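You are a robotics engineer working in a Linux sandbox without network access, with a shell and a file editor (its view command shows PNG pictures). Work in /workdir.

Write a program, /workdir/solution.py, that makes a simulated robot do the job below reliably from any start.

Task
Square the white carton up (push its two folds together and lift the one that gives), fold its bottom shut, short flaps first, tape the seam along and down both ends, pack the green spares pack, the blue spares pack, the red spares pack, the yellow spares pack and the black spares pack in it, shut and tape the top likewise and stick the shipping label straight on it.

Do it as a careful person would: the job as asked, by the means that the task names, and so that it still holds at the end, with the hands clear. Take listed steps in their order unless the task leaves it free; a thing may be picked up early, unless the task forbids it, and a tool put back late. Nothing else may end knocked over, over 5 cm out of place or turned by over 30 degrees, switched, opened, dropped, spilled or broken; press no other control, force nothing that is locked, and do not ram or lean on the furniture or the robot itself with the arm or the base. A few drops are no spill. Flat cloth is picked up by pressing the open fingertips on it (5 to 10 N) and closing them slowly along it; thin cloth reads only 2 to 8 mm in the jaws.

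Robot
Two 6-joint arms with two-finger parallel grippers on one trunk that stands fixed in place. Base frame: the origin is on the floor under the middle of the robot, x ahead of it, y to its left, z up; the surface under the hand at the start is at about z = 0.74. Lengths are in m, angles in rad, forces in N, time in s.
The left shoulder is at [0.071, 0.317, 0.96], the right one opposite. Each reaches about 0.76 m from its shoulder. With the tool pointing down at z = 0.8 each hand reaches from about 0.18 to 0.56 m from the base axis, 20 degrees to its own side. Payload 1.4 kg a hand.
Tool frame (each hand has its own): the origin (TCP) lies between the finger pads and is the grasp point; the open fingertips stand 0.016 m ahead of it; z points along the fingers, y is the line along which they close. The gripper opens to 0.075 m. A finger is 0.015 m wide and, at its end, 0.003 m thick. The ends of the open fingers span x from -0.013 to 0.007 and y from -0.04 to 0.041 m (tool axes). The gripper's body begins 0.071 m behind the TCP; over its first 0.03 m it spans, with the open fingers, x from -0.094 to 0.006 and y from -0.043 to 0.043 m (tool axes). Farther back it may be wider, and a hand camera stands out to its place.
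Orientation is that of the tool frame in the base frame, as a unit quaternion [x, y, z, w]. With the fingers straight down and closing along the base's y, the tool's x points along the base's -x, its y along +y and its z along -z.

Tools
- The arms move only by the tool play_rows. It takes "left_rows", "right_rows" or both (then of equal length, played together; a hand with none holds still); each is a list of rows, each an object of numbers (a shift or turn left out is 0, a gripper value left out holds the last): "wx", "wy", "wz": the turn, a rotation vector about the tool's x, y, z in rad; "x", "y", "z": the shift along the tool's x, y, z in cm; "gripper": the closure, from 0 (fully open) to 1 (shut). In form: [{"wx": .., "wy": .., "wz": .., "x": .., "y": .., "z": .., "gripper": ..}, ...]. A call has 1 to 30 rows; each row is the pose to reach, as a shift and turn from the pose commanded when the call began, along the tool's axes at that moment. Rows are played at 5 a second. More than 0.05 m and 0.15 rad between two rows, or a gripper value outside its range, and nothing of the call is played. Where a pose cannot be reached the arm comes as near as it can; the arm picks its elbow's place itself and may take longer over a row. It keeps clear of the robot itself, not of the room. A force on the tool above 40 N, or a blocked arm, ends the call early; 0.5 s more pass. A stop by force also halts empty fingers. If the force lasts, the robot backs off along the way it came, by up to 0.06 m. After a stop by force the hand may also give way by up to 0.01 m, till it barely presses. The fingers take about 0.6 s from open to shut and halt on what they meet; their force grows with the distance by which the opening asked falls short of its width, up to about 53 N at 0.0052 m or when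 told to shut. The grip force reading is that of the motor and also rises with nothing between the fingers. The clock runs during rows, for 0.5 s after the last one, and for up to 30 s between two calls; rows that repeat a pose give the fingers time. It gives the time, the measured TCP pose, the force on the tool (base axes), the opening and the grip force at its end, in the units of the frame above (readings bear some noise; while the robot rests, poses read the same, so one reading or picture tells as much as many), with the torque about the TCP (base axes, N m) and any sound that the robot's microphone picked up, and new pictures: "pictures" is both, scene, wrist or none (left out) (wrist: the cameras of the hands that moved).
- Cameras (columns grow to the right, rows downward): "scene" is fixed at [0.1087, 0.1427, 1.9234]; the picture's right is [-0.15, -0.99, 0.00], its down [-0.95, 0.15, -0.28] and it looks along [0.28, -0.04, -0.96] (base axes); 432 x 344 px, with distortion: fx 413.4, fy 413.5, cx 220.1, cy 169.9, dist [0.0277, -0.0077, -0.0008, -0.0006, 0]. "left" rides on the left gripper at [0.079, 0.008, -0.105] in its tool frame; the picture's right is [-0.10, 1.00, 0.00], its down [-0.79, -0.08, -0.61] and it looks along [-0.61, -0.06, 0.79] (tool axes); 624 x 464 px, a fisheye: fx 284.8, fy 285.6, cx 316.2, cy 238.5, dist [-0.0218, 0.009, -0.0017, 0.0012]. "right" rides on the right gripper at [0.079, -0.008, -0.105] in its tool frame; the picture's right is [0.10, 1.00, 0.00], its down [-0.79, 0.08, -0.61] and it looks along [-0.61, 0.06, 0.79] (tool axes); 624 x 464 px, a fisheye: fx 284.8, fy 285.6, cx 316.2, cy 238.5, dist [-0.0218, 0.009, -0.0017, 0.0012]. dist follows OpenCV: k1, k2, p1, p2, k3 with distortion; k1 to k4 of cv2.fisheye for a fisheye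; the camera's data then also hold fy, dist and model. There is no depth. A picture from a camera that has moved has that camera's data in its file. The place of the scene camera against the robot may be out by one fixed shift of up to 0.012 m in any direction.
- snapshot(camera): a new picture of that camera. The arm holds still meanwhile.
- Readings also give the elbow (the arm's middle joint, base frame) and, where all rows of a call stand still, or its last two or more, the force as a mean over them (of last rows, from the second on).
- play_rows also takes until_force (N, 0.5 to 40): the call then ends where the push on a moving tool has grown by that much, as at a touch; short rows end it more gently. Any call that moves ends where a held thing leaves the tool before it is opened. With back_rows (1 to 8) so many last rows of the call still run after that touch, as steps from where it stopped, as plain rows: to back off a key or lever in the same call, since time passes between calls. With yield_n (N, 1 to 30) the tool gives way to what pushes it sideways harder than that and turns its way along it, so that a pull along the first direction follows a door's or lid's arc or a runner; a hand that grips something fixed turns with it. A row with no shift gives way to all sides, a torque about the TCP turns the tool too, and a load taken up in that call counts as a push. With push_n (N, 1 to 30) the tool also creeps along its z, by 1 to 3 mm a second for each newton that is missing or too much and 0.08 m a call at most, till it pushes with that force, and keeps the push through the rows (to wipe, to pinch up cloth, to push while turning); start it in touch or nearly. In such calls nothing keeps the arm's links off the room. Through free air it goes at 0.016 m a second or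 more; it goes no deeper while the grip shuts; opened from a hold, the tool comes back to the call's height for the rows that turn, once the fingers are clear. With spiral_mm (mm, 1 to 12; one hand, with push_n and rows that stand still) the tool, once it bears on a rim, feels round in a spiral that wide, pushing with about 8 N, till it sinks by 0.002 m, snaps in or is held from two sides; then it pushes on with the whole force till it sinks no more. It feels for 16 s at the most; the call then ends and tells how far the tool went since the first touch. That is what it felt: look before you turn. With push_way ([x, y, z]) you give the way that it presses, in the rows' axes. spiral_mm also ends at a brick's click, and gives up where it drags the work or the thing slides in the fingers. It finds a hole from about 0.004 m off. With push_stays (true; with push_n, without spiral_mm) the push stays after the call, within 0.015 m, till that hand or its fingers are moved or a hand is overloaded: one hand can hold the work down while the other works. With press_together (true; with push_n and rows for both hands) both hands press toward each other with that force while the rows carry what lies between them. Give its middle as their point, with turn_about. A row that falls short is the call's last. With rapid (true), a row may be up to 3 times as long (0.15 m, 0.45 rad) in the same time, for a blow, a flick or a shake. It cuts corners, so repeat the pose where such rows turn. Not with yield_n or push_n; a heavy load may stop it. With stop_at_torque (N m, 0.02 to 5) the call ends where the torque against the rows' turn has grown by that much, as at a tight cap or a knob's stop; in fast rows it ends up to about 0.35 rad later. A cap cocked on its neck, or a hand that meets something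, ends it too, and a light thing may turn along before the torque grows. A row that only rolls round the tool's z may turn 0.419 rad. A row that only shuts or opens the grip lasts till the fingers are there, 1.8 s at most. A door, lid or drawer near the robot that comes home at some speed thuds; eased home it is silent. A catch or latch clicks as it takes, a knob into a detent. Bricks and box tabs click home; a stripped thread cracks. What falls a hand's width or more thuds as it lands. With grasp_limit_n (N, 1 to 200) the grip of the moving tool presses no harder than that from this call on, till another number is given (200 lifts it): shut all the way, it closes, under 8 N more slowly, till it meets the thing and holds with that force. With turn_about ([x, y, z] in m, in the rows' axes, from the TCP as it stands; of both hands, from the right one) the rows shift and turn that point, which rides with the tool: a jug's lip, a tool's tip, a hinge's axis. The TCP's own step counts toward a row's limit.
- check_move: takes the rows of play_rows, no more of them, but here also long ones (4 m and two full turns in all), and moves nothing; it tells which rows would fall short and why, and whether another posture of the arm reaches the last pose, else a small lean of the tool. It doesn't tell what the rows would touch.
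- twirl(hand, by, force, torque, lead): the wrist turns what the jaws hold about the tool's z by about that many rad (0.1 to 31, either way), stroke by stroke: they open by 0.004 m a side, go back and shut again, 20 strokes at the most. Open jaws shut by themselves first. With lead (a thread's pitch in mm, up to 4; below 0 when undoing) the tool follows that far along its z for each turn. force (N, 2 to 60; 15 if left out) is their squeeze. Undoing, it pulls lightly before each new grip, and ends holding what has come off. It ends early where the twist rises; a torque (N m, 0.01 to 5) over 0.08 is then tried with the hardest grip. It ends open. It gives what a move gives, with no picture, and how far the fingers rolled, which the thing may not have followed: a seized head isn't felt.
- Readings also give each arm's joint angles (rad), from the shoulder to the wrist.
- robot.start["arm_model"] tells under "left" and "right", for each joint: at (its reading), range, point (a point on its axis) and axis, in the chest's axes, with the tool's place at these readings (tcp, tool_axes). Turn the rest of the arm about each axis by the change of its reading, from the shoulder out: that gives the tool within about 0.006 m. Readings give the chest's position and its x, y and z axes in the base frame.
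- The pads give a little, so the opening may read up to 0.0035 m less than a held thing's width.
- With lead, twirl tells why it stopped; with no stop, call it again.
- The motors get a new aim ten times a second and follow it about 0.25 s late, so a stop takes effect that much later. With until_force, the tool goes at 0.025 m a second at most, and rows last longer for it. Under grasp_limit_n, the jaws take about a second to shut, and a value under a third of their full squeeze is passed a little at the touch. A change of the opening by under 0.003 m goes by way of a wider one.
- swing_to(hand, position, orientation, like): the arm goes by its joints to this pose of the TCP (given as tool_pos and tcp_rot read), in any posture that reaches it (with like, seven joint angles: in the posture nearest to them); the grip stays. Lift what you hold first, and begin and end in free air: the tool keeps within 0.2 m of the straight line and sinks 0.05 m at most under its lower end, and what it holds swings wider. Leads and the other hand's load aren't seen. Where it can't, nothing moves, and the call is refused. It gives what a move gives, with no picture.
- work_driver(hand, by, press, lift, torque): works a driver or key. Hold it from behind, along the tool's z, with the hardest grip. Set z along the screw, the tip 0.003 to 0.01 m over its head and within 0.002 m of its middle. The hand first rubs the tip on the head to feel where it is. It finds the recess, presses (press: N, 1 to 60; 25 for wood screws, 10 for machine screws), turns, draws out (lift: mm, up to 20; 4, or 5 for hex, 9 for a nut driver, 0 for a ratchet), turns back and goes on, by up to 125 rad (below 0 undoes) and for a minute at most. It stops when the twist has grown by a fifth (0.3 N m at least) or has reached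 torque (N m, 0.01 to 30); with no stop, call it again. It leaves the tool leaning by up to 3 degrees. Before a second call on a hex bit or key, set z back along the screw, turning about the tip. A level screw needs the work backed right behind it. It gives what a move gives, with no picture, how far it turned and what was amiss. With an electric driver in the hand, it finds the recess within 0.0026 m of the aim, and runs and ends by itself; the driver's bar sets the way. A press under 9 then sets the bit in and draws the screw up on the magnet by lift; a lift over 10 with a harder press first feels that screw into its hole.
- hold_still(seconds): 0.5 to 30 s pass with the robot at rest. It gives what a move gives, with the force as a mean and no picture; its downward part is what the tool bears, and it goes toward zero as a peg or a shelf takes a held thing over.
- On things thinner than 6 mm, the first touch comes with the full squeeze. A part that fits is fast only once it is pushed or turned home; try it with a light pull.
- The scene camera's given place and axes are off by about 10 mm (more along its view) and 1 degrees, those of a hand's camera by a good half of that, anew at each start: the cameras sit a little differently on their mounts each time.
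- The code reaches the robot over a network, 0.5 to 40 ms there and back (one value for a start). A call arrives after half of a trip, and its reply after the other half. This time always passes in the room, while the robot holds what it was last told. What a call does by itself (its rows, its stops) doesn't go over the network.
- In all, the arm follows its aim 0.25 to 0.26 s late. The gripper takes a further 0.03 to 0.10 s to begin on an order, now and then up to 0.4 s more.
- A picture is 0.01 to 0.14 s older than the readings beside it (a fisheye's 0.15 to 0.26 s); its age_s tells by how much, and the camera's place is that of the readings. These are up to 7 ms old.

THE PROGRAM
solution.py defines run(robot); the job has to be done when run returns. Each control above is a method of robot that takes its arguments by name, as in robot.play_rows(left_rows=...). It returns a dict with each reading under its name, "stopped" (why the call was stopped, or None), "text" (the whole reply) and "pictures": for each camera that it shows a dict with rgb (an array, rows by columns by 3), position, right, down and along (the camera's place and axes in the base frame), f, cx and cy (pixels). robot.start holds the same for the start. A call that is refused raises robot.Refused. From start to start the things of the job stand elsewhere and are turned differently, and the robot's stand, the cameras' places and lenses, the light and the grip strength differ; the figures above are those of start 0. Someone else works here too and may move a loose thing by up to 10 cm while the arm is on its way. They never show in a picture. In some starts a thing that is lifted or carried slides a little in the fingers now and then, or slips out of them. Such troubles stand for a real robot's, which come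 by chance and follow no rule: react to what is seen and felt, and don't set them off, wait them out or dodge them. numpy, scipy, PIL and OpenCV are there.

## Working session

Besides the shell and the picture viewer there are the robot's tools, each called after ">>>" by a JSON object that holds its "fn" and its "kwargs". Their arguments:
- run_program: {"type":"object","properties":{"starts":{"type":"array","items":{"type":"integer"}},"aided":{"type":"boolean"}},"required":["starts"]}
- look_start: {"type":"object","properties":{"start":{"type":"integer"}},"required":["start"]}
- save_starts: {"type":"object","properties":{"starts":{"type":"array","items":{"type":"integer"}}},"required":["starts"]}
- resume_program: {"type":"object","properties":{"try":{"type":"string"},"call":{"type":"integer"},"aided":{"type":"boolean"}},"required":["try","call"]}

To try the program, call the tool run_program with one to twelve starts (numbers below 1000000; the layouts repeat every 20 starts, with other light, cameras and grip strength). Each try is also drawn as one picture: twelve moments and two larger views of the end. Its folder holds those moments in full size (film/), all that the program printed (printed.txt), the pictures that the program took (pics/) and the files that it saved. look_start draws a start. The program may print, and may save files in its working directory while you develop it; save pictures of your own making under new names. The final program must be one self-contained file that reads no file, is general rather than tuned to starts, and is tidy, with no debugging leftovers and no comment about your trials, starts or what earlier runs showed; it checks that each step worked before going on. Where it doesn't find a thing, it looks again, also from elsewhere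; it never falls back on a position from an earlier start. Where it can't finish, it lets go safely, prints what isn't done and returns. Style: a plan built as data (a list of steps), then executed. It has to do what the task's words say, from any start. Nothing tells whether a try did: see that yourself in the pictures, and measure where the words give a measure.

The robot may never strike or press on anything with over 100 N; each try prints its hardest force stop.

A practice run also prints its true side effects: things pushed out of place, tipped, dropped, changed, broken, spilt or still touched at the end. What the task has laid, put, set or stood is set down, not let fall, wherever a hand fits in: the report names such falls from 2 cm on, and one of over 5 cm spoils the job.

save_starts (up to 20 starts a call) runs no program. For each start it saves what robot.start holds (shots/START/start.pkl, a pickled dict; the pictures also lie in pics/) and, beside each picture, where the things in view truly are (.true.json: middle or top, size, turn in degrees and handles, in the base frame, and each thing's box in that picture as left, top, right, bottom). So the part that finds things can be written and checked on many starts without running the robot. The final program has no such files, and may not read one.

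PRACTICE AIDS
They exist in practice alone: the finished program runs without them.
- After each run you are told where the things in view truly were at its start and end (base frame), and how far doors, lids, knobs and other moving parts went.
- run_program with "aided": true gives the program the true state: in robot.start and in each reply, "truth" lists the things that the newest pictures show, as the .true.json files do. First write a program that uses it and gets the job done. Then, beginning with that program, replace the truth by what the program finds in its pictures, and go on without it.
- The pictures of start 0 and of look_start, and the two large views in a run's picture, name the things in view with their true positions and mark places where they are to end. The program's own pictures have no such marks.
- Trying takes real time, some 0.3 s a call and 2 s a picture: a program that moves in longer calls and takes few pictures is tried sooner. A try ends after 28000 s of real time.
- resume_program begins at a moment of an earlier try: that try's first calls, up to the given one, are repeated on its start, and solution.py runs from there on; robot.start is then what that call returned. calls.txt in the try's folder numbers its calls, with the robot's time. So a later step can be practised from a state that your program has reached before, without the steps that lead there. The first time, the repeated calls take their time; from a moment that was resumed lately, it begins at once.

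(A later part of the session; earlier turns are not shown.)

```bash
cd /workdir; cat src/f_plan.py src/g_eyes.py src/h_poses.py
```

```text
from b_rig import *
from e_world import *
from scipy.sparse.csgraph import dijkstra

LEVER = np.array([0.45, 0.45, 0.35, 0.25, 0.2, 0.12])
ROOMY, TIGHT = 0.025, -0.008
FINGERS, PALM_END = slice(12, 32), 44


class Planner:
    """Finds poses and ways that are within reach and clear of the robot and of the things on the table."""

    def __init__(self, rig, things):
        self.rig, self.things = rig, things
        self.dice = np.random.default_rng(0)

    def outline(self, arm, q, width=None, burden=None):
        tool = np.r_[hand_balls(arm.width if width is None else width), arm.burden if burden is None else burden]
        return arm_balls(arm.hand, q + arm.errors[:6], tool) + [*arm.errors[6:9], 0]

    def posed(self, arm, goal=None, **shape):
        return self.outline(arm, arm.motors(goal or arm.goal)[0], **shape)

    def gauge(self, arm, touch=(), things=None, partner=None, **shape):
        """A function that gives the arm's least gap at given motor angles; fingers and load may touch the named things."""
        things = self.things if things is None else things
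        hard = np.array(TRUNK + [box for name, thing in things.items() if name not in touch for box in thing.boxes()])
        soft = np.array([box for name in touch if name in things for box in things[name].boxes()])
        if partner is None:
            partner = self.posed(self.rig.other(arm))

        def gap(q):
            balls = self.outline(arm, q, **shape)
            body = np.delete(balls[:PALM_END], FINGERS, 0)[2:]
            above = balls[:, 2] - balls[:, 3] - TABLE
            least = min(box_gaps(balls[2:], hard).min(), above.min() + (ROOMY if touch else 0), above[FINGERS.stop:PALM_END].min(),
                        ball_gaps(balls[FINGERS.start:], balls[:7]).min() + 0.01)
            if len(soft):
                least = min(least, box_gaps(body, soft).min())
            return min(least, ball_gaps(balls, partner).min()) if len(partner) else least
        return gap

    def rate(self, arm, goals, gap, beat=-1.0):
        """The least room, in metres, that these goals leave to joint limits and obstacles."""
        least, angles = ROOMY, []
        for goal in goals:
            q, margin = arm.motors(goal)
            least = min(least, 0.15 * margin)
            if least <= beat:
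                return least
            angles.append(q)
        for q in angles:
            least = min(least, gap(q))
            if least <= beat:
                break
        return least

    def best(self, arm, options, goals_for, beat=-1.0, enough=ROOMY, **scene):
        """The room left by the option whose goals leave the most, and that option; earlier ones are preferred."""
        gap, choice = self.gauge(arm, **scene), None
        for option in options:
            room = self.rate(arm, goals_for(*option), gap, beat + 0.001)
            if room > beat + 0.001:
                beat, choice = room, option
                if room >= enough - 0.001:
                    break
        return beat, choice

    def choose(self, arm, what, options, goals_for, **scene):
        room, choice = self.best(arm, options, goals_for, TIGHT, **scene)
        if choice is None:
            raise Trouble(f"the {arm.hand} hand has no room to {what}")
        return choice

    def over_table(self, arm, q):
        """How far a carried thing is inside the part of the table on which it would stay if it fell."""
        if not arm.load:
            return ROOMY
        spot = self.things["table"].frame.local(Frame(*arm.pose(q))(arm.load[1]))
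        return np.min(TABLE_SIZE / 2 - np.abs(spot[:2] - TABLE_SIZE / 2)) - 0.08

    def route(self, arm, goal, **scene):
        """Goals that take the arm by its joints to a goal, round whatever is in the way."""
        clear = self.gauge(arm, width=max(arm.width, opening(goal.grip)) if goal.grip is not None else None, **scene)
        gap = lambda q: np.array([clear(q), self.over_table(arm, q)])
        ends = np.array([arm.motors(arm.goal)[0], arm.motors(goal)[0]])
        slack = np.array([gap(q) for q in ends])

        def free(q):
            wanted = slack + 0.1 * np.linalg.norm((ends - q) * LEVER, axis=1, keepdims=True)
            return np.all(gap(q) > np.minimum(ROOMY, wanted.min(0)) - 0.004)

        def passable(a, b):
            steps = np.linspace(a, b, 3 + int(np.linalg.norm((b - a) * LEVER) / 0.02))[1:-1]
            return all(map(free, steps[self.dice.permutation(len(steps))]))

        nodes, verdicts = list(ends), {}
        for count in (0, 40, 80, 160):
            for _ in range(count):
                end = (arm.goal, goal)[self.dice.integers(2)]
                q = arm.motors(end.but(UP * self.dice.uniform(0, 0.2) - end.R[:, 2] * self.dice.uniform(0, 0.08) + self.dice.normal(0, 0.03, 3)))[0]
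                q = q + self.dice.integers(2) * (self.dice.random(6) * (ends[self.dice.integers(2)] - q) + self.dice.normal(0, count / 300, 6))
                q = np.clip(q, Q_LOW + 0.08, Q_HIGH - 0.08)
                if free(q) and np.allclose(arm.motors(Goal(*arm.pose(q)))[0], q):
                    nodes.append(q)
            cost = np.linalg.norm((np.array(nodes)[:, None] - nodes) * LEVER, axis=2) + 0.02
            while True:
                for (i, j), verdict in verdicts.items():
                    cost[i, j] = cost[j, i] = cost[i, j] * verdict
                before = dijkstra(cost, indices=1, return_predecessors=True)[1]
                if before[0] < 0:
                    break
                path = [0]
                while path[-1] != 1:
                    leg = tuple(sorted((path[-1], before[path[-1]])))
                    if leg not in verdicts:
                        verdicts[leg] = passable(nodes[leg[0]], nodes[leg[1]])
                    if not verdicts[leg]:
                        break
                    path.append(before[path[-1]])
                else:
                    return [Goal(*arm.pose(nodes[k])) for k in path[1:-1]] + [goal]
        raise Trouble(f"the {arm.hand} hand finds no clear way to {goal.spot.round(3)}")

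    def go(self, goals, rest=0, speed=0.22, **scene):
        """Take the arms to their goals through free air: together if that is clear, else one after the other."""
        pace = dict(speed=speed, spin=0.72, by_joints=True, rest=rest)
        if len(goals) == 2:
            ways = {arm: self.route(arm, goal, partner=(), **scene) for arm, goal in goals.items()}
            legs = max(map(len, ways.values()))
            tracks = []
            for arm, way in ways.items():
                angles = [arm.motors(goal)[0] for goal in [arm.goal] + way + way[-1:] * (legs - len(way))]
                tracks.append([self.outline(arm, q) for a, b in zip(angles, angles[1:]) for q in np.linspace(a, b, 16)])
            gaps = [ball_gaps(*pair).min() for pair in zip(*tracks)]
            if min(gaps) > min(ROOMY, gaps[0], gaps[-1]) - 0.002:
                return self.rig.move(ways, **pace)
            if ball_gaps(tracks[0][-1], tracks[1][0]).min() < ball_gaps(tracks[0][0], tracks[1][-1]).min():
                goals = dict(reversed(goals.items()))
        for arm, goal in goals.items():
            self.rig.move({arm: self.route(arm, goal, **scene)}, **pace)

    def viewpoint(self, arm, target, distance, slope, swing, roll=0):
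        """The goal that has the hand's camera look at a target, which shows a little above the fingers."""
        x, y = (target - arm_base(arm.hand))[:2]
        sight = rz(np.arctan2(y, x) - arm.side * rad(swing)) @ ry(rad(slope)) @ axes(X, -Y) @ rz(arm.side * rad(roll))
        return Goal(target - sight[:, 2] * distance, sight @ rx(-0.25) @ arm.eye[1].T, arm.eye[0])

    def varied_views(self, arm, target, count):
        """Clear viewpoints that differ as much as may be in the joints, in an order that is short to travel."""
        gap = self.gauge(arm)
        goals = [self.viewpoint(arm, target, *option) for option in product((0.34, 0.42), (42, 55, 70), (-30, 0, 30, 60), (-80, -40, 0, 40, 80))]
        goals = [goal for goal in goals if self.rate(arm, [goal], gap, 0.02) > 0.02]
        angles = np.array([arm.motors(goal)[0] for goal in [arm.goal] + goals]) * [1, 1, 1, 1, 1.3, 0.8]
        apart = np.linalg.norm(angles[:, None] - angles, axis=2)
        chosen, tour = [0], [0]
        while len(chosen) <= count:
            chosen.append(np.argmax(apart[chosen].min(0)))
        while len(tour) < len(set(chosen)):
            tour.append(min(set(chosen) - set(tour), key=apart[tour[-1]].__getitem__))
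        return [goals[k - 1] for k in tour[1:]]


def at_rest(arm):
    return Goal([0.27, 0.33 * arm.side, 0.99], rz(-arm.side * 0.8) @ DOWN)
from d_see import *
from f_plan import *

USUAL_ERRORS = np.r_[0.006, 0.01, 0.012, 0.06, 0.025, 0.04, [0.02] * 3, [0.006] * 3, [0.01] * 3]
TIP_CORNERS = np.array([[0.0058, side * 0.039, 0.0155] for side in (-1, 1)])
WIDE, CLOSE = (40, 28, 18, 10, 6, 4), (12, 7, 4)
MISFIT = 0.03


class Eyes:
    """Looks with the hands' cameras and keeps the places of the things up to date."""

    def __init__(self, planner):
        self.planner, self.rig, self.things = planner, planner.rig, planner.things
        self.table_colours = {}

    def view(self, arm):
        """A new picture by this hand, once it has come to rest, with the robot masked out."""
        self.rig.settle()
        picture = self.rig.robot.snapshot(camera=arm.hand)["pictures"][arm.hand]
        if arm not in self.table_colours:
            self.table_colours[arm] = table_colour(Camera(picture, *arm.camera(arm.q)))
        view = View(arm, picture, self.table_colours[arm])
        own, other = (self.planner.outline(each, each.q) for each in (arm, self.rig.other(arm)))
        view.hide_balls(np.r_[own[:7], other])
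        view.hide(corners_of(TRUNK[0]))
        for part in (*np.split(own[FINGERS], 2), own[FINGERS.stop:][:6]):
            view.hide((part[:, None, :3] + (part[:, None, 3:] + 0.003) * np.r_[np.eye(3), -np.eye(3)]).reshape(-1, 3))
        return view

    def look(self, arms, target, distance=0.32, slope=55, swing=0, spread=0.0):
        """Views of a point, or of one beside it for each hand, from about this far, this steeply and this much from the hand's own side."""
        changes = sorted(product((0, 1, 2, -1), (0, 1, -1, 2), (0, 1, -1, 2, -2), (0, 2, -2)), key=np.linalg.norm)
        options = [(distance + 0.04 * d, slope + 10 * s, swing + 20 * w, 20 * r) for d, s, w, r in changes]
        goals, partner = {}, () if len(arms) == 2 else None
        for arm in arms:
            aim = lambda *option: [self.planner.viewpoint(arm, target + Y * arm.side * spread, *option)]
            goals[arm] = aim(*self.planner.choose(arm, "look", options, aim, partner=partner))[0]
            partner = self.planner.posed(arm, goals[arm])
        self.planner.go(goals)
        return [self.view(arm) for arm in arms]

    def fingertips(self, views):
        """The pixels of a hand's open fingertips: the ends of what stays dark in all of its views."""
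        light = np.max([view.log[..., 1] for view in views], axis=0)
        tips = []
        for u, v in views[0].pixels(Frame(*views[0].arm.pose(views[0].q))(TIP_CORNERS)).astype(int) - 35:
            rows, columns = np.nonzero(cv2.resize(light[v:v + 70, u:u + 70], None, fx=4, fy=4, interpolation=cv2.INTER_CUBIC) < -0.45)
            if not len(rows):
                raise Trouble("a fingertip does not show in its hand's pictures")
            tips.append([u + (columns[rows < rows.min() + 6].mean() - 1.5) / 4, v + (rows.min() - 1.5) / 4])
        return np.array(tips)

    def calibrate(self, views, things, reaches):
        """Find how each arm's readings and camera are off, from varied views of the same things."""
        own = {arm: [view for view in views if view.arm is arm] for arm in self.rig.arms}
        tips = {arm: self.fingertips(own[arm]) for arm in own}
        middles = {arm: arm_base(arm.hand) + [0.3, 0, -0.15] for arm in own}

        def place_cameras(errors):
            doubts = []
            for arm, arm_errors in zip(own, np.split(errors, 2)):
                arm.errors = arm_errors
                for view in own[arm]:
                    view.p, view.R = arm.camera(view.q)
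                doubts += [arm.errors / USUAL_ERRORS, (view.pixels(Frame(*arm.pose(view.q))(TIP_CORNERS)) - tips[arm]).ravel() / 0.6,
                           (arm.pose(joints_for(arm.hand, middles[arm], DOWN)[0])[0] - middles[arm]) / 0.002]
            return np.concatenate(doubts)

        matches = fit(views, things, reaches, np.concatenate([arm.errors for arm in own]), place_cameras)
        for arm in own:
            arm.goal = Goal(*arm.pose(arm.aim))
        return matches

    def spot(self, thing, views, low, high, yaws=None):
        """Place a thing where the views show it within an area; tells whether they do."""
        match, frame = search(views, thing.pattern, low, high, rad(thing.yaws if yaws is None else yaws))
        seen = thing.moved(frame)
        if match < 0.48 or thing.outlines and fit(views, [seen], CLOSE)[0] < 8:
            return False
        thing.frame = seen.frame
        return True

    def find(self, arm, name):
        """Look for a thing round its last place, from one side after another; gives the views that show it."""
        thing = self.things[name]
        for distance, slope, swing, within in ((0.28, 65, 0, 0.13), (0.38, 60, 40, 0.25), (0.4, 55, -30, 0.4)):
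            views = self.look([arm], thing.frame(thing.centre), distance, slope, swing)
            if self.spot(thing, views, thing.frame.p[:2] - within, thing.frame.p[:2] + within):
                return views
        raise Trouble(f"the {name} is not to be seen")

    def confirm(self, arm, name):
        """See from where the hand is that a thing is still there, and exactly where."""
        thing = self.things[name]
        if not self.spot(thing, [self.view(arm)], thing.frame.p[:2] - 0.015, thing.frame.p[:2] + 0.015, np.degrees(thing.frame.yaw) + np.arange(-12, 13, 4)):
            self.find(arm, name)
            raise Trouble(f"the {name} was not where it had been")

    def misfit(self, views, carton, slack=0.0):
        """How much of the views contradicts a supposed carton: table seen in it, and card seen beside it."""
        filled = [corners_of(box, 0.012 + slack) for name, thing in {**self.things, "carton": carton}.items() if name != "table" for box in thing.boxes()]
        table_top = self.things["table"].frame(block([*(TABLE_SIZE - 0.08), 0], [*TABLE_SIZE / 2, 0]))
        body = carton.frame(carton.solids[0] - slack * np.sign(carton.solids[0] - carton.centre) * [1, 1, 0])
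        wrong, area = 0, 1
        for view in views:
            inside = view.within(body) & view.clear
            if carton.raised():
                inside &= ~view.cover(np.vstack(carton.raised()))
            beside = view.cover(table_top) & view.cover(carton.frame(resting((0.5, 0.7, 0.3)))) & ~view.cover(*filled) & view.clear
            amiss = inside & (view.maps["table"] > 200) | beside & (view.maps["wall"] > 200)
            wrong += np.sum(cv2.erode(amiss, np.ones((5, 5))))
            area += np.sum(inside)
        return wrong / area

    def match_carton(self, views, carton, shift):
        """How many points of a carton's outline match the views once it is fitted to them from beside its place, and that fit."""
        carton = carton.but(frame=carton.frame.then([*shift, 0]))
        matches = fit(views, [carton], WIDE)[0]
        return matches * (self.misfit(views, carton) < MISFIT), carton

    def find_carton(self, arms=None, others=()):
        """Look at the carton from one side after another, till it is found as supposed or as one of the others; gives the views."""
        supposed = self.things["carton"]
        for distance, slope, swing in ((0.42, 55, 20), (0.46, 60, 45), (0.46, 65, -10)):
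            views = self.look(arms or self.rig.arms, supposed.frame(supposed.centre * [1, 1, 0]), distance, slope, swing, 0.05)
            for shift in sorted(product((0, -0.08, 0.08), repeat=2), key=np.linalg.norm):
                matches, carton = max((self.match_carton(views, carton, shift) for carton in (supposed, *others)),
                                      key=lambda match: match[0] * (1.3 if match[1].stance == supposed.stance else 1))
                if matches >= 20 * len(views):
                    self.things["carton"] = carton
                    return views
        raise Trouble(f"the carton is not to be seen as it should be ({supposed.stance})")

    def confirm_carton(self, *arms):
        """See from where the hands are that the carton is still there."""
        if self.misfit([self.view(arm) for arm in arms], self.things["carton"], 0.006) > MISFIT:
            raise Trouble("the carton was not where it had been")

    def taped(self, views):
        """The least share of the seam, and of a stretch down either end, that the views show covered with tape."""
        top, shares = self.things["carton"].top, []
        stretches = [(UP, grid([-0.006, 0.006], np.linspace(-0.115, 0.115, 47), SKIN))]
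        stretches += [(way, grid([-0.006, 0.006], -np.linspace(0.008, 0.04, 9), way[1] * (HALF_LENGTH + SKIN))[..., [0, 2, 1]]) for way in (Y, -Y)]
        for normal, points in stretches:
            seen = np.array([view.shows("tape", top(points)) for view in views if (top.local(view.p) - points[0, 0]) @ normal > 0.03])
            seen = seen[np.isfinite(seen)]
            shares.append(np.mean(seen > 0.4) if len(seen) else 0)
        return min(shares)

    def label_slant(self, views):
        """The angle, in degrees, between the carton's edges and the lines of print on its top."""
        points = grid(np.arange(-0.08, 0.08, 0.001), np.arange(-0.11, 0.11, 0.001), SKIN)
        angles, sharpness, area = np.arange(-45, 45.0), 0, 0
        for view in views:
            light, clear = (view.sample(self.things["carton"].top(points), image) for image in (view.log[..., 0].copy(), view.clear))
            ink = points[(cv2.morphologyEx(light, cv2.MORPH_BLACKHAT, np.ones((11, 11))) > 0.18) & (clear > 0)]
            lines = [np.histogram(ink @ rz(rad(angle))[:, 1], np.arange(-0.1505, 0.15, 0.002))[0] for angle in angles]
            sharpness, area = sharpness + np.sum(np.diff(lines) ** 2, axis=1), max(area, len(ink))
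        if area < 400:
            raise Trouble("the label does not show on the carton")
        return angles[np.argmax(sharpness)]
from f_plan import *

CARRY_GRASPS = [Frame([0.03, 0, ROLL[2]], ry(-rad(tilt)) @ DOWN) for tilt in (0, 15, 30)]
TAPING_GRASPS = {stance: Frame([0.045, 0, ROLL[2]], ry(rad(tilt)) @ rz(np.pi) @ DOWN) for stance, tilt in (("on flaps", 10), ("upright", 0))}
FAR_TILTS = (0, 15, 30, 45)
SPRING, CREASE_TIME = 0.61, 10
TURN_FROM, TURN_TO, SLIDING = np.array([(113, 53), (203, 53), (165, 14)])
FLOOR = 0.009
BERTHS = {"green": (0.035, 0.035, 0, 12), "blue": (0.035, -0.06, 0, 12), "red": (-0.024, -0.053, 0, 0),
          "yellow": (-0.024, 0.023, 0, 0), "black": (-0.024, 0.008, PACKS["yellow"][2], 0)}
LABEL_SPOT, LABEL_PINCH, LABEL_TILT = -0.042, -0.041, 27

# The way of the fingertips that hold the label: along it and over it, from where they are when it lies flat.
LABEL_PEEL = [(-0.016, 0.005), (-0.046, 0.015), (-0.056, 0.05), (-0.04, 0.13)]
LABEL_LAY = [(0.021, 0.12), (0.021, 0.075), (0.016, 0.05), (0.006, 0.025), (0, 0.006)]
DANGLING_LABEL = np.array([[x, y, z] for x, z in ((0.03, -0.02), (0.055, -0.045), (0.07, -0.07)) for y in (-0.025, 0.025)])

# The roller's way: along the seam, height over the top, the gun's lean, push along the seam, push down.
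TAPE_START = [(-0.17, -0.056, 10, 0, 0)]
TAPE_STICK = [(-0.14, -0.056, 15, 0, 0), (-0.136, -0.056, 15, 4.5, 0)]
TAPE_UP = [(-0.136, -0.015, 15, 4, 0), (-0.136, 0.002, 15, 1.5, 0), (-0.128, 0.018, 15, 0, 0), (-0.112, 0.018, 15, 0, 0),
           (-0.112, 0.014, 15, 0, 7), (-0.06, 0.014, 15, 0, 7), (0, 0.014, 25, 0, 6), (0.03, 0.014, 32, 0, 6)]
TAPE_ON = [(0.06, 0.014, 0, 1, 7), (0.085, 0.014, -62, 1.5, 6)]
TAPE_DOWN = [(0.112, 0.014, -62, 2.5, 6), (0.114, 0.022, -60, 0, 0), (0.142, 0.018, -56, 0, 0), (0.146, -0.014, -54, 0, 0),
             (0.136, -0.014, -54, -5.5, 0), (0.136, -0.02, -54, -5.5, 2), (0.136, -0.058, -54, -5.5, 2)]
TAPE_EASE = [(0.143, -0.058, -54, 0, 0)]
TAPE_CUT = [(0.16, -0.058, -30, 0, 0), (0.24, -0.04, -16, 0, 0)]


def aimed(frame, spot, R, point=TIP, push=(0, 0, 0), grip=None):
    return Goal(frame(spot), frame.R @ R, point, frame.R @ push, grip)


def inward(arm, pitch, lean, camera):
    """Tool axes: the fingers pitched forward from straight up, then leaned toward the other arm, the camera inside (1) or outside (-1)."""
    way, across = ry(rad(pitch))[:, 2], -Y * arm.side
    c, s = np.cos(rad(lean)), np.sin(rad(lean))
    return axes(way * c + across * s, camera * (across * c - way * s))


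def outward(arm, spot, tilt, lean=0, roll=0):
    """Tool axes: the fingers down, tilted away from the shoulder, leaned sideways and rolled."""
    x, y, _ = spot - arm_base(arm.hand)
    return rz(np.arctan2(y, x)) @ ry(-rad(tilt)) @ rx(rad(lean)) @ DOWN @ rz(rad(roll))


def holding(frame, grasp, up=0.0, grip=None):
    return Goal(frame(grasp.p) + UP * up, frame.R @ grasp.R, grip=grip)


def pack_grasps(colour, tilts=(0, 8, -8, 15, -15, 22, -22)):
    """Grasps by a pack's top, the more central and upright ones first."""
    length, _, height = PACKS[colour]
    ways = sorted(product((0, 0.2, -0.2, 0.36, -0.36), tilts, (0, np.pi)), key=lambda way: abs(way[0]) + abs(way[1]) / 60)
    return [Frame([share * length, 0, height - 0.003], rz(turn) @ ry(rad(tilt)) @ DOWN) for share, tilt, turn in ways]


def stowing(carton, colour, grasp):
    """From over the open flaps down to a pack's berth, where those by the far wall lean a little toward the robot."""
    x, y, z, lean = BERTHS[colour]
    low = FLOOR + z + PACKS[colour][1] / 2 * np.sin(rad(lean))
    return [holding(carton.frame.then([x, y, height], ry(-rad(angle)) @ rz(-np.pi / 2)), grasp)
            for height, angle in ((0.22, 14), (0.13, lean), (0.07, lean), (low, lean))]


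def beside_fold(side, lean, slew, tilt):
    """Tool axes: the fingers down, leaned toward the carton, slewed, and tilted away from the robot."""
    return rz(side * rad(slew)) @ rx(-side * rad(lean)) @ ry(-rad(tilt)) @ DOWN


def backing(frame, slant, out=0.0, up=0.0, style=(0, 0), **more):
    """The lower edge of the left fingertips against the fold that stays on the table."""
    return aimed(frame, [0, 0.124 + out, up], beside_fold(1, np.interp(slant, [40, 95], [35, 48]), *style), TIP + Y * 0.003, **more)


def lifted_fold(slant):
    return np.array([0, -0.12 - 0.17 * np.cos(rad(slant)), 0.004 + 0.17 * np.sin(rad(slant))])


def prying(frame, slant, out=0.0, up=0.0, style=(0, 0), **more):
    """The back of a right finger against the fold that gives; not leaned at first, so that it bears on the upper layer."""
    lean = np.interp(slant, [8, 65], [0, 20])
    return aimed(frame, lifted_fold(slant) + [-0.005, -out, up], beside_fold(-1, lean, *style), [0.005, 0.0045, 0.009 - lean / 5000], **more)


def bending(frame, slant, out=0.0, up=0.0, style=(0, 0), **more):
    """The right fingers, a little apart, round the lifted fold."""
    return aimed(frame, lifted_fold(slant) + [0, -out, up], beside_fold(-1, min(45, 88 - slant / 2), *style), [0, -0.002, 0.008], **more)


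def clamping(arm, middle, slope, out=0.0, force=0.0, grip=None):
    """Spread fingertips against the middle of an end wall; for lifting they lean far enough for their pads to bear."""
    return aimed(middle, Y * arm.side * (HALF_LENGTH + 0.005 + out), inward(arm, *slope, 1), push=-Y * arm.side * force, grip=grip)


def hoisting(arm, carton, up=0.0, **more):
    """The fingers either side of the hand's own short flap, which stands up."""
    return aimed(carton.top.then(Y * arm.side * HALF_LENGTH, carton.skew), UP * (0.064 + up), ry(rad(143)), (0, 0, 0), **more)


def on_flap(name, angle, radius, off=0.0):
    """A point on the outside of an upper flap that is bent in by an angle, and that side's normal, in the axes of the top."""
    way, c, s = FLAP_WAYS[name], np.cos(rad(angle)), np.sin(rad(angle))
    normal = way * c + UP * s
    return way * [HALF_WIDTH, HALF_LENGTH, 0] + UP * SHORT_HINGE * abs(way[1]) + (UP * c - way * s) * radius + normal * off, normal


def folding(arm, top, angle, off=0.0, force=0.0, grip=None):
    """Shut fingertips on the hand's own short flap."""
    spot, normal = on_flap(arm.hand, angle, 0.06, 0.004 + off)
    R = inward(arm, np.interp(angle, [0, 70], [150, 175]), np.interp(angle, [0, 120], [52, 32]), -1)
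    return aimed(top, spot, R, push=-normal * force, grip=grip)


def sinking(top, up=0.0, force=0.0, grip=None):
    """Fingers spread between the edges of both short flaps, clear of the near flap and of the sweep of the far one."""
    return aimed(top, [-0.032, 0, SHORT_HINGE - 0.012 + up], ry(rad(161)), push=-UP * force, grip=grip)


def pinching(arm, top, flap, style, angle, out=0.0, off=0.0, **more):
    """The left fingers round the end of a long flap."""
    R = inward(arm, 180 - FLAP_WAYS[flap][0] * angle, *style)
    return aimed(top, on_flap(flap, angle, 0.064, off)[0] + Y * (0.11 + out), R, (0, 0, 0), **more)


def creasing(arm, top, flap, angle, off=0.0, force=0.0, grip=None):
    """The shut right fingertips on a long flap."""
    return aimed(top, on_flap(flap, angle, 0.064, SKIN + off)[0] - Y * 0.07, inward(arm, 165, 18, -1), push=-UP * force, grip=grip)


def straddling(arm, top, up=0.0, force=0.0, out=0.0, grip=None):
    """The open left fingers on both long flaps, either side of the seam."""
    return aimed(top, [0, 0.085 + out, SKIN + up], inward(arm, np.interp(up, [0.02, 0.07], [180, 168]), 22, -1), push=-UP * force, grip=grip)


def dabbing(arm, spot, style, up=0.0, force=0.0, grip=None):
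    """Shut fingertips on a level face."""
    return Goal(spot + UP * up, outward(arm, spot, *style), TIP, -UP * force, grip)


def taping(carton, way):
    grasp = TAPING_GRASPS[carton.stance]
    return [aimed(carton.top, [0, y, z], axes(-X, rx(rad(lean)) @ -UP) @ grasp.R, grasp.local(ROLLER), [0, along, -down]) for y, z, lean, along, down in way]


def label_place(top):
    return top.then([LABEL_SPOT, 0, SKIN], rz(np.pi / 2))


def label_pressing(arm, top, along, up=0.0, force=0.0):
    """The left fingertips, spread across the label on the carton."""
    return aimed(label_place(top), [along, 0, up], rz(-np.pi / 2) @ inward(arm, 180, 10, -1), push=-UP * force, grip=closure_for(0.045))


def offered_label(feeder):
    return feeder.frame.then(UP * FEEDER_TOP)


def label_holding(frame, way, tilt, slew, camera, gap=0.0):
    """The right fingertips, this far apart, with the lower one under the near end of a label that lies in this frame."""
    R = ry(rad(tilt)) @ rz(rad(slew)) @ axes(X, -Y * camera)
    return [aimed(frame, [LABEL_PINCH + along, 0, up], R, TIP + Y * camera * gap / 2, grip=closure_for(gap)) for along, up in way]


def label_pinching(frame, tilt, *hold):
    """In under the label's free end, up to it, and shut on it."""
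    depth = 0.006 + 0.016 * np.tan(rad(tilt))
    gaps = np.linspace((depth + 0.012) / np.cos(rad(tilt)), 0, 6)
    return (label_holding(frame, [(-0.036, -depth), (0, -depth)], tilt, *hold, gaps[0])
            + [label_holding(frame, [(0, 0)], tilt, *hold, gap)[0] for gap in gaps])
```

```bash
cd /workdir; cat src/i_layout.py src/j_job.py src/k_table.py
```

```text
from h_poses import *


class Knack:
    """A piece of hand work on the carton: keys(arm, carton, *style) gives its telling goals in one of its styles.

    raised names the flaps that stand up meanwhile, and beside(carton) gives the goals of the tape gun meanwhile. The first
    style that leaves enough room is used.
    """

    def __init__(self, hand, what, keys, styles=((),), width=0.0, raised=(), burden=NOTHING, beside=lambda carton: [],
                 touch=("carton",), enough=ROOMY):
        self.hand, self.what, self.keys, self.styles, self.raised, self.beside = hand, what, keys, list(styles), raised, beside
        self.shape, self.touch, self.enough = dict(width=width, burden=burden), touch, enough


def clamp_knacks(slope):
    keys = lambda arm, carton: [clamping(arm, carton.middle, slope, out) for out in (0, 0.03)]
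    return [Knack(hand, "clamp the carton", keys, width=0.06) for hand in SIDE]


def pinch_knack(flap, styles, **more):
    keys = lambda arm, carton, *style: [pinching(arm, carton.top, flap, style, *key) for key in ((0, 0), (65, 0), (81, 0), (81, 0.05), (0, 0.07))]
    return Knack("left", f"pinch the {flap} flap", keys, styles, 0.01, **more)


def tape_knack(stance):
    """Running the tape gun, with an allowance for the way the carton creeps while its flaps are folded."""
    def keys(arm, carton):
        crept = Carton(carton.frame.then(Y * 0.012), stance)
        return taping(crept, TAPE_DOWN[2:4] + TAPE_EASE + TAPE_CUT) + taping(carton, TAPE_START + TAPE_UP[2::5] + TAPE_ON)

    return Knack("right", "run the tape gun", keys, width=0.022, burden=TAPING_GRASPS[stance].inverse().balls(make_gun().balls()))


def stow_knack(colour):
    return Knack("left", f"stow the {colour} pack", lambda arm, carton, grasp: stowing(carton, colour, grasp)[::-1], zip(pack_grasps(colour)),
                 PACKS[colour][1] + 0.008, tuple(FLAP_WAYS))


def label_knack(feeder):
    def keys(arm, carton, tilt, *hold):
        return (label_pinching(offered_label(feeder), tilt, *hold)[:2] + label_holding(offered_label(feeder), LABEL_PEEL, tilt, *hold)
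                + label_holding(label_place(carton.top), [LABEL_LAY[0], LABEL_LAY[-1], (-0.04, 0.012)], LABEL_TILT, *hold))

    styles = [(tilt, slew, camera) for tilt in (25, 35, 45, 55) for slew in sorted(range(-75, 16, 15), key=abs) for camera in (1, -1) if camera * slew >= -45]
    return Knack("right", "handle the label", keys, styles, 0.02, touch=("carton", "feeder"), enough=0.012)


DAB_STYLES = sorted(product((0, 15, 30), (0, 20, -20, 35, -35), (0, -90, 90)), key=lambda style: np.abs(style) @ [1, 1, 0.3])
FOLD_STYLES = [(0, 0), (10, 0), (-10, 0), (0, 12), (20, 0), (-20, 0), (10, 12), (0, 24), (10, 24), (-30, 0), (20, 32)]
BACK = Knack("left", "back the carton", lambda arm, carton, *style: [backing(carton.frame, *key, style) for key in ((0, 0.01, 0.05), (0, 0.01, 0), (65, 0, 0))],
             FOLD_STYLES)
PRY = Knack("right", "pry the carton", lambda arm, carton, *style: [prying(carton.frame, *key, style) for key in ((2, 0.015, 0.05), (2, 0.015, 0), (75, 0, 0))],
            FOLD_STYLES)
LIFT_FOLD = Knack("right", "lift the fold", lambda arm, carton, *style: [bending(carton.frame, *key, style) for key in ((20, 0.03, 0.03), (20, 0, 0), (65, 0, 0))],
                  FOLD_STYLES, 0.045)
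SQUARE = [Knack("left", "back the carton", lambda arm, carton: [backing(carton.frame, 95, out, out) for out in (0, 0.04)]),
          Knack("right", "bend the carton", lambda arm, carton: [bending(carton.frame, 65, 0.06, 0.04), bending(carton.frame, 129)], width=0.02)]
HOIST = [Knack(hand, "lift the carton", lambda arm, carton: [hoisting(arm, carton, up) for up in (0, 0.055)], width=0.05) for hand in SIDE]
FOLD = [Knack(hand, "fold a short flap", lambda arm, carton: [folding(arm, carton.top, *key) for key in ((0, 0.035), (60,), (124,))],
              raised=("far", "near")) for hand in SIDE]
SINK = Knack("right", "hold the short flaps", lambda arm, carton: [sinking(carton.top, up) for up in (0, 0.07)], width=JAWS)
PINCH = {"far": pinch_knack("far", [(55, 1), (50, 1)], raised=["near"], enough=0.01),
         "near": pinch_knack("near", product((80, 90, 70, 100), (-1, 1)))}
CREASE = Knack("right", "crease the flaps", lambda arm, carton: [creasing(arm, carton.top, flap, 85, off) for flap in PINCH for off in (0, 0.065)])
STRADDLE = Knack("left", "hold the seam", lambda arm, carton: [straddling(arm, carton.top, up) for up in (0, 0.06)], width=JAWS)
TAPE = {stance: tape_knack(stance) for stance in TAPING_GRASPS}
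ANCHOR = Knack("left", "hold the carton down", lambda arm, carton, spot, style: [dabbing(arm, carton.top(spot), style, up) for up in (0, 0.03)],
               product([(x, y, SKIN) for x in (0, -0.05) for y in (0.05, 0, -0.05)], product((30, 40), (0, 15, -15), (0, -90))),
               beside=lambda carton: taping(carton, TAPE_ON[-1:] + TAPE_DOWN[2::3]))
PRESS = Knack("left", "press the label", lambda arm, carton: [label_pressing(arm, carton.top, along, 0.03) for along in (0.045, -0.045)], width=0.045)
SEAL = [PINCH["near"], PINCH["far"], STRADDLE, CREASE, SINK, *FOLD, ANCHOR]
STOW = {colour: stow_knack(colour) for colour in PACKS}

# Where the carton is worked on: its stance there, the work, and the places (x, y, yaw) to choose from.
STATIONS = {
    "square": ("tube", SQUARE + clamp_knacks(TURN_FROM), ((0.42, 0.4, 0.44, 0.38), (0.04, 0, 0.08), (0,))),
    "turn": ("on flaps", clamp_knacks(TURN_TO) + HOIST, ((0.42, 0.4, 0.44), (0, 0.04), (0,))),
    "bottom": ("on flaps", [TAPE["on flaps"]] + SEAL + clamp_knacks(TURN_FROM) + HOIST, ((0.45, 0.43, 0.47, 0.41), (-0.06, -0.08, -0.04, -0.1, -0.02), (4, 0, 10))),
    "pack": ("upright", clamp_knacks(TURN_TO) + HOIST + list(STOW.values()), ((0.42, 0.4, 0.44), (0.04, 0, 0.08), (0,))),
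    "top": ("upright", [TAPE["upright"]] + SEAL + clamp_knacks(SLIDING) + HOIST, ((0.47, 0.45, 0.49, 0.43), (-0.08, -0.06, -0.1, -0.04, -0.01), (4, 0, 10, -6))),
    "label": ("upright", clamp_knacks(SLIDING) + [PRESS], ((0.42, 0.39, 0.45, 0.36, 0.48), (0, 0.04, 0.08, 0.12, 0.16), (0,))),
}


class Layout:
    """Chooses where and in what style the work is done, and keeps the room for it free."""

    def __init__(self, planner):
        self.planner, self.rig, self.things = planner, planner.rig, planner.things
        self.stations, self.reserved = {}, NOTHING

    def fixtures(self):
        return {name: self.things[name] for name in ("table", "sheet", "feeder")}

    def try_knack(self, knack, carton, things, beat=-1.0):
        """The room that a knack has at a carton, its best style, and balls that outline the arm at it."""
        arm, shut = getattr(self.rig, knack.hand), Carton(carton.frame, carton.stance, shut=90)
        shut.flaps.update(dict.fromkeys(knack.raised, 0))
        shut.hollow = len(knack.raised) == 4
        partner = np.vstack([NOTHING] + [self.planner.posed(self.rig.right, goal, **TAPE[carton.stance].shape) for goal in knack.beside(carton)])
        keys = lambda *style: knack.keys(arm, carton, *style)
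        room, style = self.planner.best(arm, knack.styles, keys, beat, knack.enough, touch=knack.touch, things={**things, "carton": shut},
                                        partner=partner, **knack.shape)
        return room, style, [] if style is None else [self.planner.posed(arm, goal, **knack.shape) for goal in keys(*style)]

    def style(self, knack, carton=None):
        style = self.try_knack(knack, carton or self.things["carton"], self.things, TIGHT)[1]
        if style is None:
            raise Trouble(f"the {knack.hand} hand has no room to {knack.what}")
        return style

    def choose_station(self, name, gun, more_knacks=()):
        """Choose the place that leaves a station's work the most room; gives balls that outline that work."""
        stance, knacks, choices = STATIONS[name]
        fixed, least, needed = self.fixtures(), 0.1 ** 2, None
        for x, y, yaw in product(*choices):
            carton = Carton(standing(x, y, rad(yaw)), stance)
            balls = [carton.frame.balls(carton.balls())]
            lack = min(box_gaps(balls[0], [box for thing in (*fixed.values(), *gun.values()) for box in thing.boxes()]).min() - ROOMY, 0) ** 2
            for knack in (*knacks, *more_knacks):
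                if lack < least:
                    things = fixed if knack in (*TAPE.values(), *more_knacks) else {**fixed, **gun}
                    room, _, outlines = self.try_knack(knack, carton, things, knack.enough - np.sqrt(least - lack) - 0.001)
                    lack, balls = lack + max(knack.enough - room, 0) ** 2, balls + outlines * (knack not in TAPE.values())
            if lack < least:
                least, self.stations[name], needed = lack - 1e-5, carton, np.vstack(balls)
        if needed is None:
            raise Trouble("the table has no room for the work")
        return needed

    def choose_stations(self, **gun):
        """Choose all stations but the last, clear of the tape gun if that is to stay where it lies."""
        flat = self.things["carton"]
        needed = [balls for knack in (BACK, PRY, LIFT_FOLD) for balls in self.try_knack(knack, flat, self.fixtures())[2]]
        before = flat.frame
        for name in list(STATIONS)[:-1]:
            needed.append(self.choose_station(name, gun))
            carton = self.stations[name]
            needed += [before.toward(carton.frame, share).balls(carton.balls()) for share in (0, 0.33, 0.67)]
            before = carton.frame
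        needed = np.vstack(needed)
        self.reserved = needed[needed[:, 2] - needed[:, 3] < TABLE + 0.1]

    def spare(self, thing):
        """How far a thing is from the room that the work needs."""
        return box_gaps(self.reserved, thing.boxes()).min()

    def free_places(self, name, xs, ys, yaws, apart, spare):
        """Places on the table where a thing is clear of the others and of the work, the nearest first."""
        thing, table = self.things[name], self.things["table"].frame
        others, balls = [box for other in self.things if other != name for box in self.things[other].boxes()], thing.balls()
        for x, y, yaw in sorted(product(xs, ys, yaws), key=lambda place: np.hypot(*(thing.frame.p[:2] - place[:2]))):
            frame = standing(x, y, rad(yaw))
            on_table = np.abs(table.local(frame(np.vstack(thing.solids[-3:])))[:, :2] - TABLE_SIZE / 2) < TABLE_SIZE / 2 - 0.02
            if on_table.all() and box_gaps(frame.balls(balls), others).min() > apart and self.spare(thing.moved(frame)) > spare:
                yield frame
from g_eyes import *
from i_layout import *

HOVER, LIFT = 0.075, 0.035


class Job:
    """What the steps work with: the arms, the eyes, what is known of the table, and picking and placing."""

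    def __init__(self, robot):
        self.rig, self.things = Rig(robot), {}
        self.left, self.right = self.arms = self.rig.arms
        self.planner = Planner(self.rig, self.things)
        self.eyes, self.layout = Eyes(self.planner), Layout(self.planner)
        self.held, self.first_views, self.gun_home = {}, [], None
        self.retrying, self.overbend = False, 129

    @property
    def carton(self):
        return self.things["carton"]

    def move(self, goals, **pace):
        self.rig.move(goals, **pace)

    def go(self, goals, **scene):
        self.planner.go(goals, **scene)

    def rest(self, *arms):
        goals = {arm: at_rest(arm) for arm in arms if not np.allclose(arm.goal.p, at_rest(arm).p)}
        if goals:
            self.go(goals)

    def reached(self, within, *arms):
        return all(np.linalg.norm(arm.where(arm.goal.point) - arm.goal.spot) < within for arm in arms)

    def check_reached(self, what, within, *arms):
        if not self.reached(within, *arms):
            raise Trouble(what)

    def check_down(self, what, within, arm):
        if (arm.where(arm.goal.point) - arm.goal.spot)[2] > within:
            raise Trouble(what)

    def check_grip(self, arm, name, width):
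        if abs(arm.width + 0.001 - width) > 0.005:
            raise Trouble(f"the {name} is not in the {arm.hand} hand")

    def usable(self, arm, name, frame, grasps, room=0.008, **more):
        """The grasps in which the hand can take or leave a thing at a place, with any more things about."""
        thing = self.things[name]
        others = {other: self.things[other] for other in self.things if other != name}
        gap = self.planner.gauge(arm, [name], {**others, **more}, (), width=min(thing.width + 0.024, JAWS))
        return (grasp for grasp in grasps if self.planner.rate(arm, [holding(frame, grasp, up) for up in np.linspace(0, HOVER, 4)], gap, room) > room)

    def take(self, arm, name, grasp):
        thing = self.things[name]
        self.go({arm: holding(thing.frame, grasp, HOVER, closure_for(thing.width + 0.024))})
        self.eyes.confirm(arm, name)
        self.move({arm: [holding(thing.frame, grasp, up) for up in (LIFT, 0)]}, speed=0.08)
        self.rig.grip(1, arm)
        self.check_grip(arm, name, thing.width)
        self.held[arm] = name, self.things.pop(name), grasp
        arm.load, arm.burden = (thing.weight, grasp.local(thing.centre)), grasp.inverse().balls(thing.balls())
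        self.move({arm: holding(thing.frame, grasp, LIFT)}, speed=0.08)
        self.check_grip(arm, name, thing.width)

    def part_with(self, arm, frame):
        name, thing, _ = self.held.pop(arm)
        self.things[name], thing.frame = thing, frame
        arm.load, arm.burden = None, NOTHING

    def put(self, arm, frame=None):
        """Set down what the hand holds, at a place or where it was taken."""
        _, thing, grasp = self.held[arm]
        frame = frame or thing.frame
        self.go({arm: holding(frame, grasp, LIFT)}, speed=0.16)
        self.move({arm: holding(frame, grasp)}, speed=0.05)
        self.part_with(arm, frame)
        self.rig.grip(closure_for(thing.width + 0.024), arm)
        self.move({arm: holding(frame, grasp, HOVER)}, speed=0.1)

    def carry(self, arm, name, places, grasps):
        """Carry a thing to the first of these places that can be reached with it; tells whether there is one."""
        grasps = list(self.usable(arm, name, self.things[name].frame, grasps))
        for frame in places if grasps else ():
            for grasp in self.usable(arm, name, frame, grasps):
                self.rest(self.rig.other(arm))
                self.take(arm, name, grasp)
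                self.put(arm, frame)
                return True
        return False

    def let_go(self):
        """Back off whatever the hands touch, set down what they hold and go to rest."""
        for arm in self.arms:
            if arm in self.held and abs(arm.width - self.held[arm][1].width) > 0.006:
                grasp, (p, R) = self.held[arm][2], arm.pose()
                fallen = Frame(p, R @ grasp.R.T).then(-grasp.p)
                self.part_with(arm, standing(*fallen.p[:2], fallen.yaw))
            if arm not in self.held:
                arm.burden = NOTHING
            if arm not in self.held and self.planner.gauge(arm)(arm.q) < 0.01:
                self.move({arm: Goal(*arm.pose(), grip=closure_for(arm.width + 0.008))}, rest=2)
                ways = [UP * 0.04 * up - arm.goal.R[:, 2] * 0.04 * back + Y * 0.04 * arm.side * out for up, back, out in product((1, 0), repeat=3)]
                way, = self.planner.best(arm, zip(ways), lambda way: [arm.goal.but(way)])[1]
                self.move({arm: arm.goal.but(way)}, speed=0.05)
        for arm in list(self.held):
            self.rest(self.rig.other(arm))
            self.put(arm)
        self.rest(*self.arms)
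from j_job import *

# What is looked for at first: by which hand, and between which corners.
SOUGHT = {"sheet": ("left", (0.48, -0.3), (0.9, 0.45)), "feeder": ("right", (0.22, -0.68), (0.82, -0.05)),
          "gun": ("right", (0.12, -0.58), (0.6, 0)), **dict.fromkeys(PACKS, ("left", (0.12, -0.1), (0.85, 0.78))),
          "table": ("right", (0.08, -0.78), (0.38, -0.35))}


def calibrate(job):
    """Find the flat carton, and from many views of it how the arms and their cameras are off."""
    job.things["unseen"] = UNSEEN
    job.rest(*job.arms)
    for y, swing in ((0.05, 20), (0.15, 0), (-0.05, 40)):
        views = job.eyes.look(job.arms, np.array([0.42, y, TABLE]), 0.42, 55, swing)
        match, frame = max((search([view], FLAT_PATTERN, (0.17, -0.25), (0.62, 0.35), rad(range(-42, 43, 6))) for view in views), key=lambda found: found[0])
        if match > 0.6:
            break
    else:
        raise Trouble("the flat carton is not to be seen")
    carton = Carton(frame.then(-Y * FLAT_MIDDLE))
    for arm in job.arms:
        job.rest(job.rig.other(arm))
        for goal in job.planner.varied_views(arm, frame(Y * 0.04 * arm.side), 7):
            job.go({arm: goal})
            views.append(job.eyes.view(arm))
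    if job.eyes.calibrate(views, [carton], WIDE)[0] < 60 * len(views):
        raise Trouble("the views of the flat carton do not agree")
    job.things["carton"], job.first_views = carton, views


def survey(job):
    """Find everything else on the table, and refine the calibration on all of it."""
    makers = {"table": make_table, "sheet": make_sheet, "feeder": make_feeder, "gun": make_gun}
    views, found = list(job.first_views), {}
    for arm, (x, y) in product(job.arms[::-1], ((0.55, 0.3), (0.4, 0.45))):
        job.rest(job.rig.other(arm))
        views += job.eyes.look([arm], np.array([x, y * arm.side, TABLE]), 0.38, 65)
    for name, (hand, low, high) in SOUGHT.items():
        found[name] = make_pack(name) if name in PACKS else makers[name]()
        if name == "table":
            high = high[0], min(high[1], found["feeder"].frame.p[1] - 0.06, found["gun"].frame.p[1] - 0.12)
        targets = list(product((0.7, 0.3), repeat=2))
        while not job.eyes.spot(found[name], views, low, high):
            if not targets:
                raise Trouble(f"the {name} is not to be seen")
            arm = getattr(job, hand)
            job.rest(job.rig.other(arm))
            views += job.eyes.look([arm], np.r_[low + np.subtract(high, low) * targets.pop(), TABLE], 0.38, 60)
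    job.things.update(found)
    del job.things["unseen"]
    job.rest(job.left)
    views += job.eyes.find(job.right, "feeder")
    job.eyes.calibrate(views, [thing for thing in job.things.values() if thing.outlines], CLOSE)
    job.gun_home = job.things["gun"].frame
    job.layout.choose_stations()
    job.layout.choose_station("label", {"gun": job.things["gun"]}, [label_knack(job.things["feeder"])])


def ready_gun(job):
    """See that the tape gun lies aside, turned so that it can be taken up for taping."""
    arm, gun = job.right, job.things["gun"]
    cartons = [Carton(job.layout.stations[name].frame, STATIONS[name][0], shut=90) for name in ("bottom", "top")]
    handy = lambda frame, room: all(any(job.usable(arm, "gun", frame, [TAPING_GRASPS[carton.stance]], room, carton=carton)) for carton in cartons)
    if (job.carton.stance != "flat" or job.layout.spare(gun) > 0) and handy(gun.frame, 0.005):
        return
    for apart, spare in ((0.035, 0.035), (0.025, 0.015), (0.025, 0), (0.02, -0.015), (0.01, 0), (0.01, -0.015), (0.005, -0.03)):
        places = job.layout.free_places("gun", np.arange(0.16, 0.62, 0.015), np.arange(-0.6, -0.1, 0.015), range(-150, 151, 10), apart, spare)
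        if job.carry(arm, "gun", (frame for frame in places if handy(frame, 0.012)), CARRY_GRASPS):
            return
    raise Trouble("there is no place to lay the tape gun aside")


def stowing_grasps(job, colour, carton):
    """The grasps in which a pack goes to its berth, the roomiest first."""
    arm, knack, walls = job.left, STOW[colour], Carton(carton.frame, "upright")
    walls.hollow = True
    gap = job.planner.gauge(arm, ["carton"], {**job.layout.fixtures(), "carton": walls}, (), **knack.shape)
    rated = [(job.planner.rate(arm, knack.keys(arm, carton, grasp), gap, 0.005), grasp) for grasp, in knack.styles]
    return [grasp for room, grasp in sorted(rated, key=lambda pair: -min(pair[0], 0.012)) if room > 0.005]


def draw_near(job, colour):
    """Slide a pack that cannot be grasped where it lies toward the robot, under the fingertips."""
    arm, pack = job.left, job.things[colour]
    job.eyes.find(arm, colour)
    others, balls = [box for name, thing in job.things.items() if name != colour for box in thing.boxes()], pack.balls()
    frame, homeward = pack.frame, unit((arm_base(arm.hand) - pack.frame.p) * [1, 1, 0])
    spot = frame(UP * PACKS[colour][2]) + homeward * (pack.width / 2 - 0.014)

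    def worth(shift):
        gap = min(box_gaps(Frame(frame.p + shift * share, frame.R).balls(balls), others).min() for share in np.linspace(0.2, 1, 5))
        graspable = any(job.usable(arm, colour, Frame(frame.p + shift, frame.R), pack_grasps(colour, FAR_TILTS), 0.02))
        return min(gap, 0.015), graspable, shift @ homeward - np.linalg.norm(shift) * (1.5 if graspable else 0)

    shift = max((rz(rad(bearing)) @ homeward * length for bearing in range(-60, 61, 15) for length in (0.04, 0.07, 0.1, 0.14)), key=worth)
    style = job.planner.choose(arm, f"reach the {colour} pack", product(range(15, 41, 5), (0,), (0, 100, -100)),
                               lambda *style: [dabbing(arm, spot + shift * k, style, up) for k in (0, 1) for up in (0, 0.03)], touch=[colour], width=0.015)
    start, end = (dabbing(arm, spot + shift * k, style, 0, 6) for k in (0, 1))
    pull = start.push + 3 * unit(shift)
    job.go({arm: dabbing(arm, spot, style, 0.03, grip=1 if style[2] else 0.8)})
    job.move({arm: [dabbing(arm, spot, style), start, start.but(push=pull), end.but(push=pull), end,
                    dabbing(arm, spot + shift, style), dabbing(arm, spot + shift, style, 0.03)]}, speed=0.05)
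    pack.frame = Frame(frame.p + shift, frame.R)
    job.eyes.find(arm, colour)


def pack_places(job, colour, grasps, spare, carton):
    """Free places from which a pack can be taken in one of these grasps while the carton stands open."""
    places = job.layout.free_places(colour, np.arange(0.18, 0.66, 0.025), np.arange(0.1, 0.76, 0.025), range(0, 180, 30), 0.03, spare)
    return (frame for frame in places if any(job.usable(job.left, colour, frame, grasps, 0.018, open_carton=carton)))


def make_room(job):
    """Bring each pack to where it is out of the way, and can be grasped or drawn near past the open carton."""
    job.layout.choose_stations(gun=job.things["gun"])
    arm, carton = job.left, job.layout.stations["pack"]

    def lies_well(colour, spare):
        pack = job.things[colour]
        return job.layout.spare(pack) > spare / 2 and (carton.frame.local(pack.frame.p)[1] > HALF_LENGTH + 0.04 or any(
            job.usable(arm, colour, pack.frame, pack_grasps(colour, FAR_TILTS), max(spare / 2, 0.008), open_carton=carton)))

    for spare in (0.022, 0.022, 0.022, 0.012, 0.004, -0.01, -0.04):
        amiss = [colour for colour in PACKS if not lies_well(colour, spare)]
        if not amiss:
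            return
        for colour in sorted(amiss, key=lambda colour: np.linalg.norm(job.things[colour].frame.p - arm_base(arm.hand))):
            grasps = pack_grasps(colour, FAR_TILTS)
            if not any(job.usable(arm, colour, job.things[colour].frame, grasps)):
                draw_near(job, colour)
            if not lies_well(colour, spare):
                wishes = stowing_grasps(job, colour, carton)[:4], grasps[:8]
                job.carry(arm, colour, chain(*(pack_places(job, colour, wish, max(spare, 0), carton) for wish in wishes)), grasps)
    raise Trouble("the packs cannot be got out of the way")


def bring_to_hand(job, colour):
    """Gives a grasp in which a pack can be taken and stowed, once it or the packs round it have been moved as needed."""
    arm, pack, grasps = job.left, job.things[colour], stowing_grasps(job, colour, job.carton)
    apart = lambda frame: np.linalg.norm(frame.p - pack.frame.p)
    for hemmed_in in (False, False, True, False, True, False, True, False):
        for grasp in job.usable(arm, colour, pack.frame, grasps):
            return grasp
        if job.carry(arm, colour, pack_places(job, colour, grasps[:4], -1, job.carton), pack_grasps(colour, FAR_TILTS)):
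            continue
        for other in sorted(set(PACKS) & set(job.things) - {colour}, key=lambda other: apart(job.things[other].frame)) if hemmed_in else ():
            places = pack_places(job, other, pack_grasps(other)[:2], -1, job.carton)
            if job.carry(arm, other, (frame for frame in places if apart(frame) > 0.18), pack_grasps(other, FAR_TILTS)):
                break
        else:
            draw_near(job, colour)
    raise Trouble(f"the {colour} pack cannot be taken up for packing")


def stow(job, colour):
    """Set a pack down in the open carton."""
    arm, pack = job.left, job.things[colour]
    job.rest(job.right)
    grasp = bring_to_hand(job, colour)
    job.take(arm, colour, grasp)
    job.eyes.find_carton([job.right])
    job.rest(job.right)
    above, *down = stowing(job.carton, colour, grasp)
    job.go({arm: above}, speed=0.16)
    job.move({arm: down}, speed=0.07)
    job.check_grip(arm, colour, pack.width)
    job.check_down(f"the {colour} pack does not go down to its berth", 0.012, arm)
    job.part_with(arm, pack.frame)
    del job.things[colour]
    job.move({arm: arm.goal.but(grip=closure_for(pack.width + 0.008))}, rest=3)
    job.move({arm: above}, speed=0.1)


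def return_gun(job):
    """Lay the tape gun back where it was found."""
    gun = job.things["gun"]
    at_home = lambda: np.linalg.norm(gun.frame([-ROLL, ROLL]) - job.gun_home([-ROLL, ROLL]), axis=1).max() < 0.025
    if not at_home() and job.carry(job.right, "gun", [job.gun_home], CARRY_GRASPS):
        job.eyes.confirm(job.right, "gun")
    if not at_home():
        raise Trouble("the tape gun is not back at its place")
```

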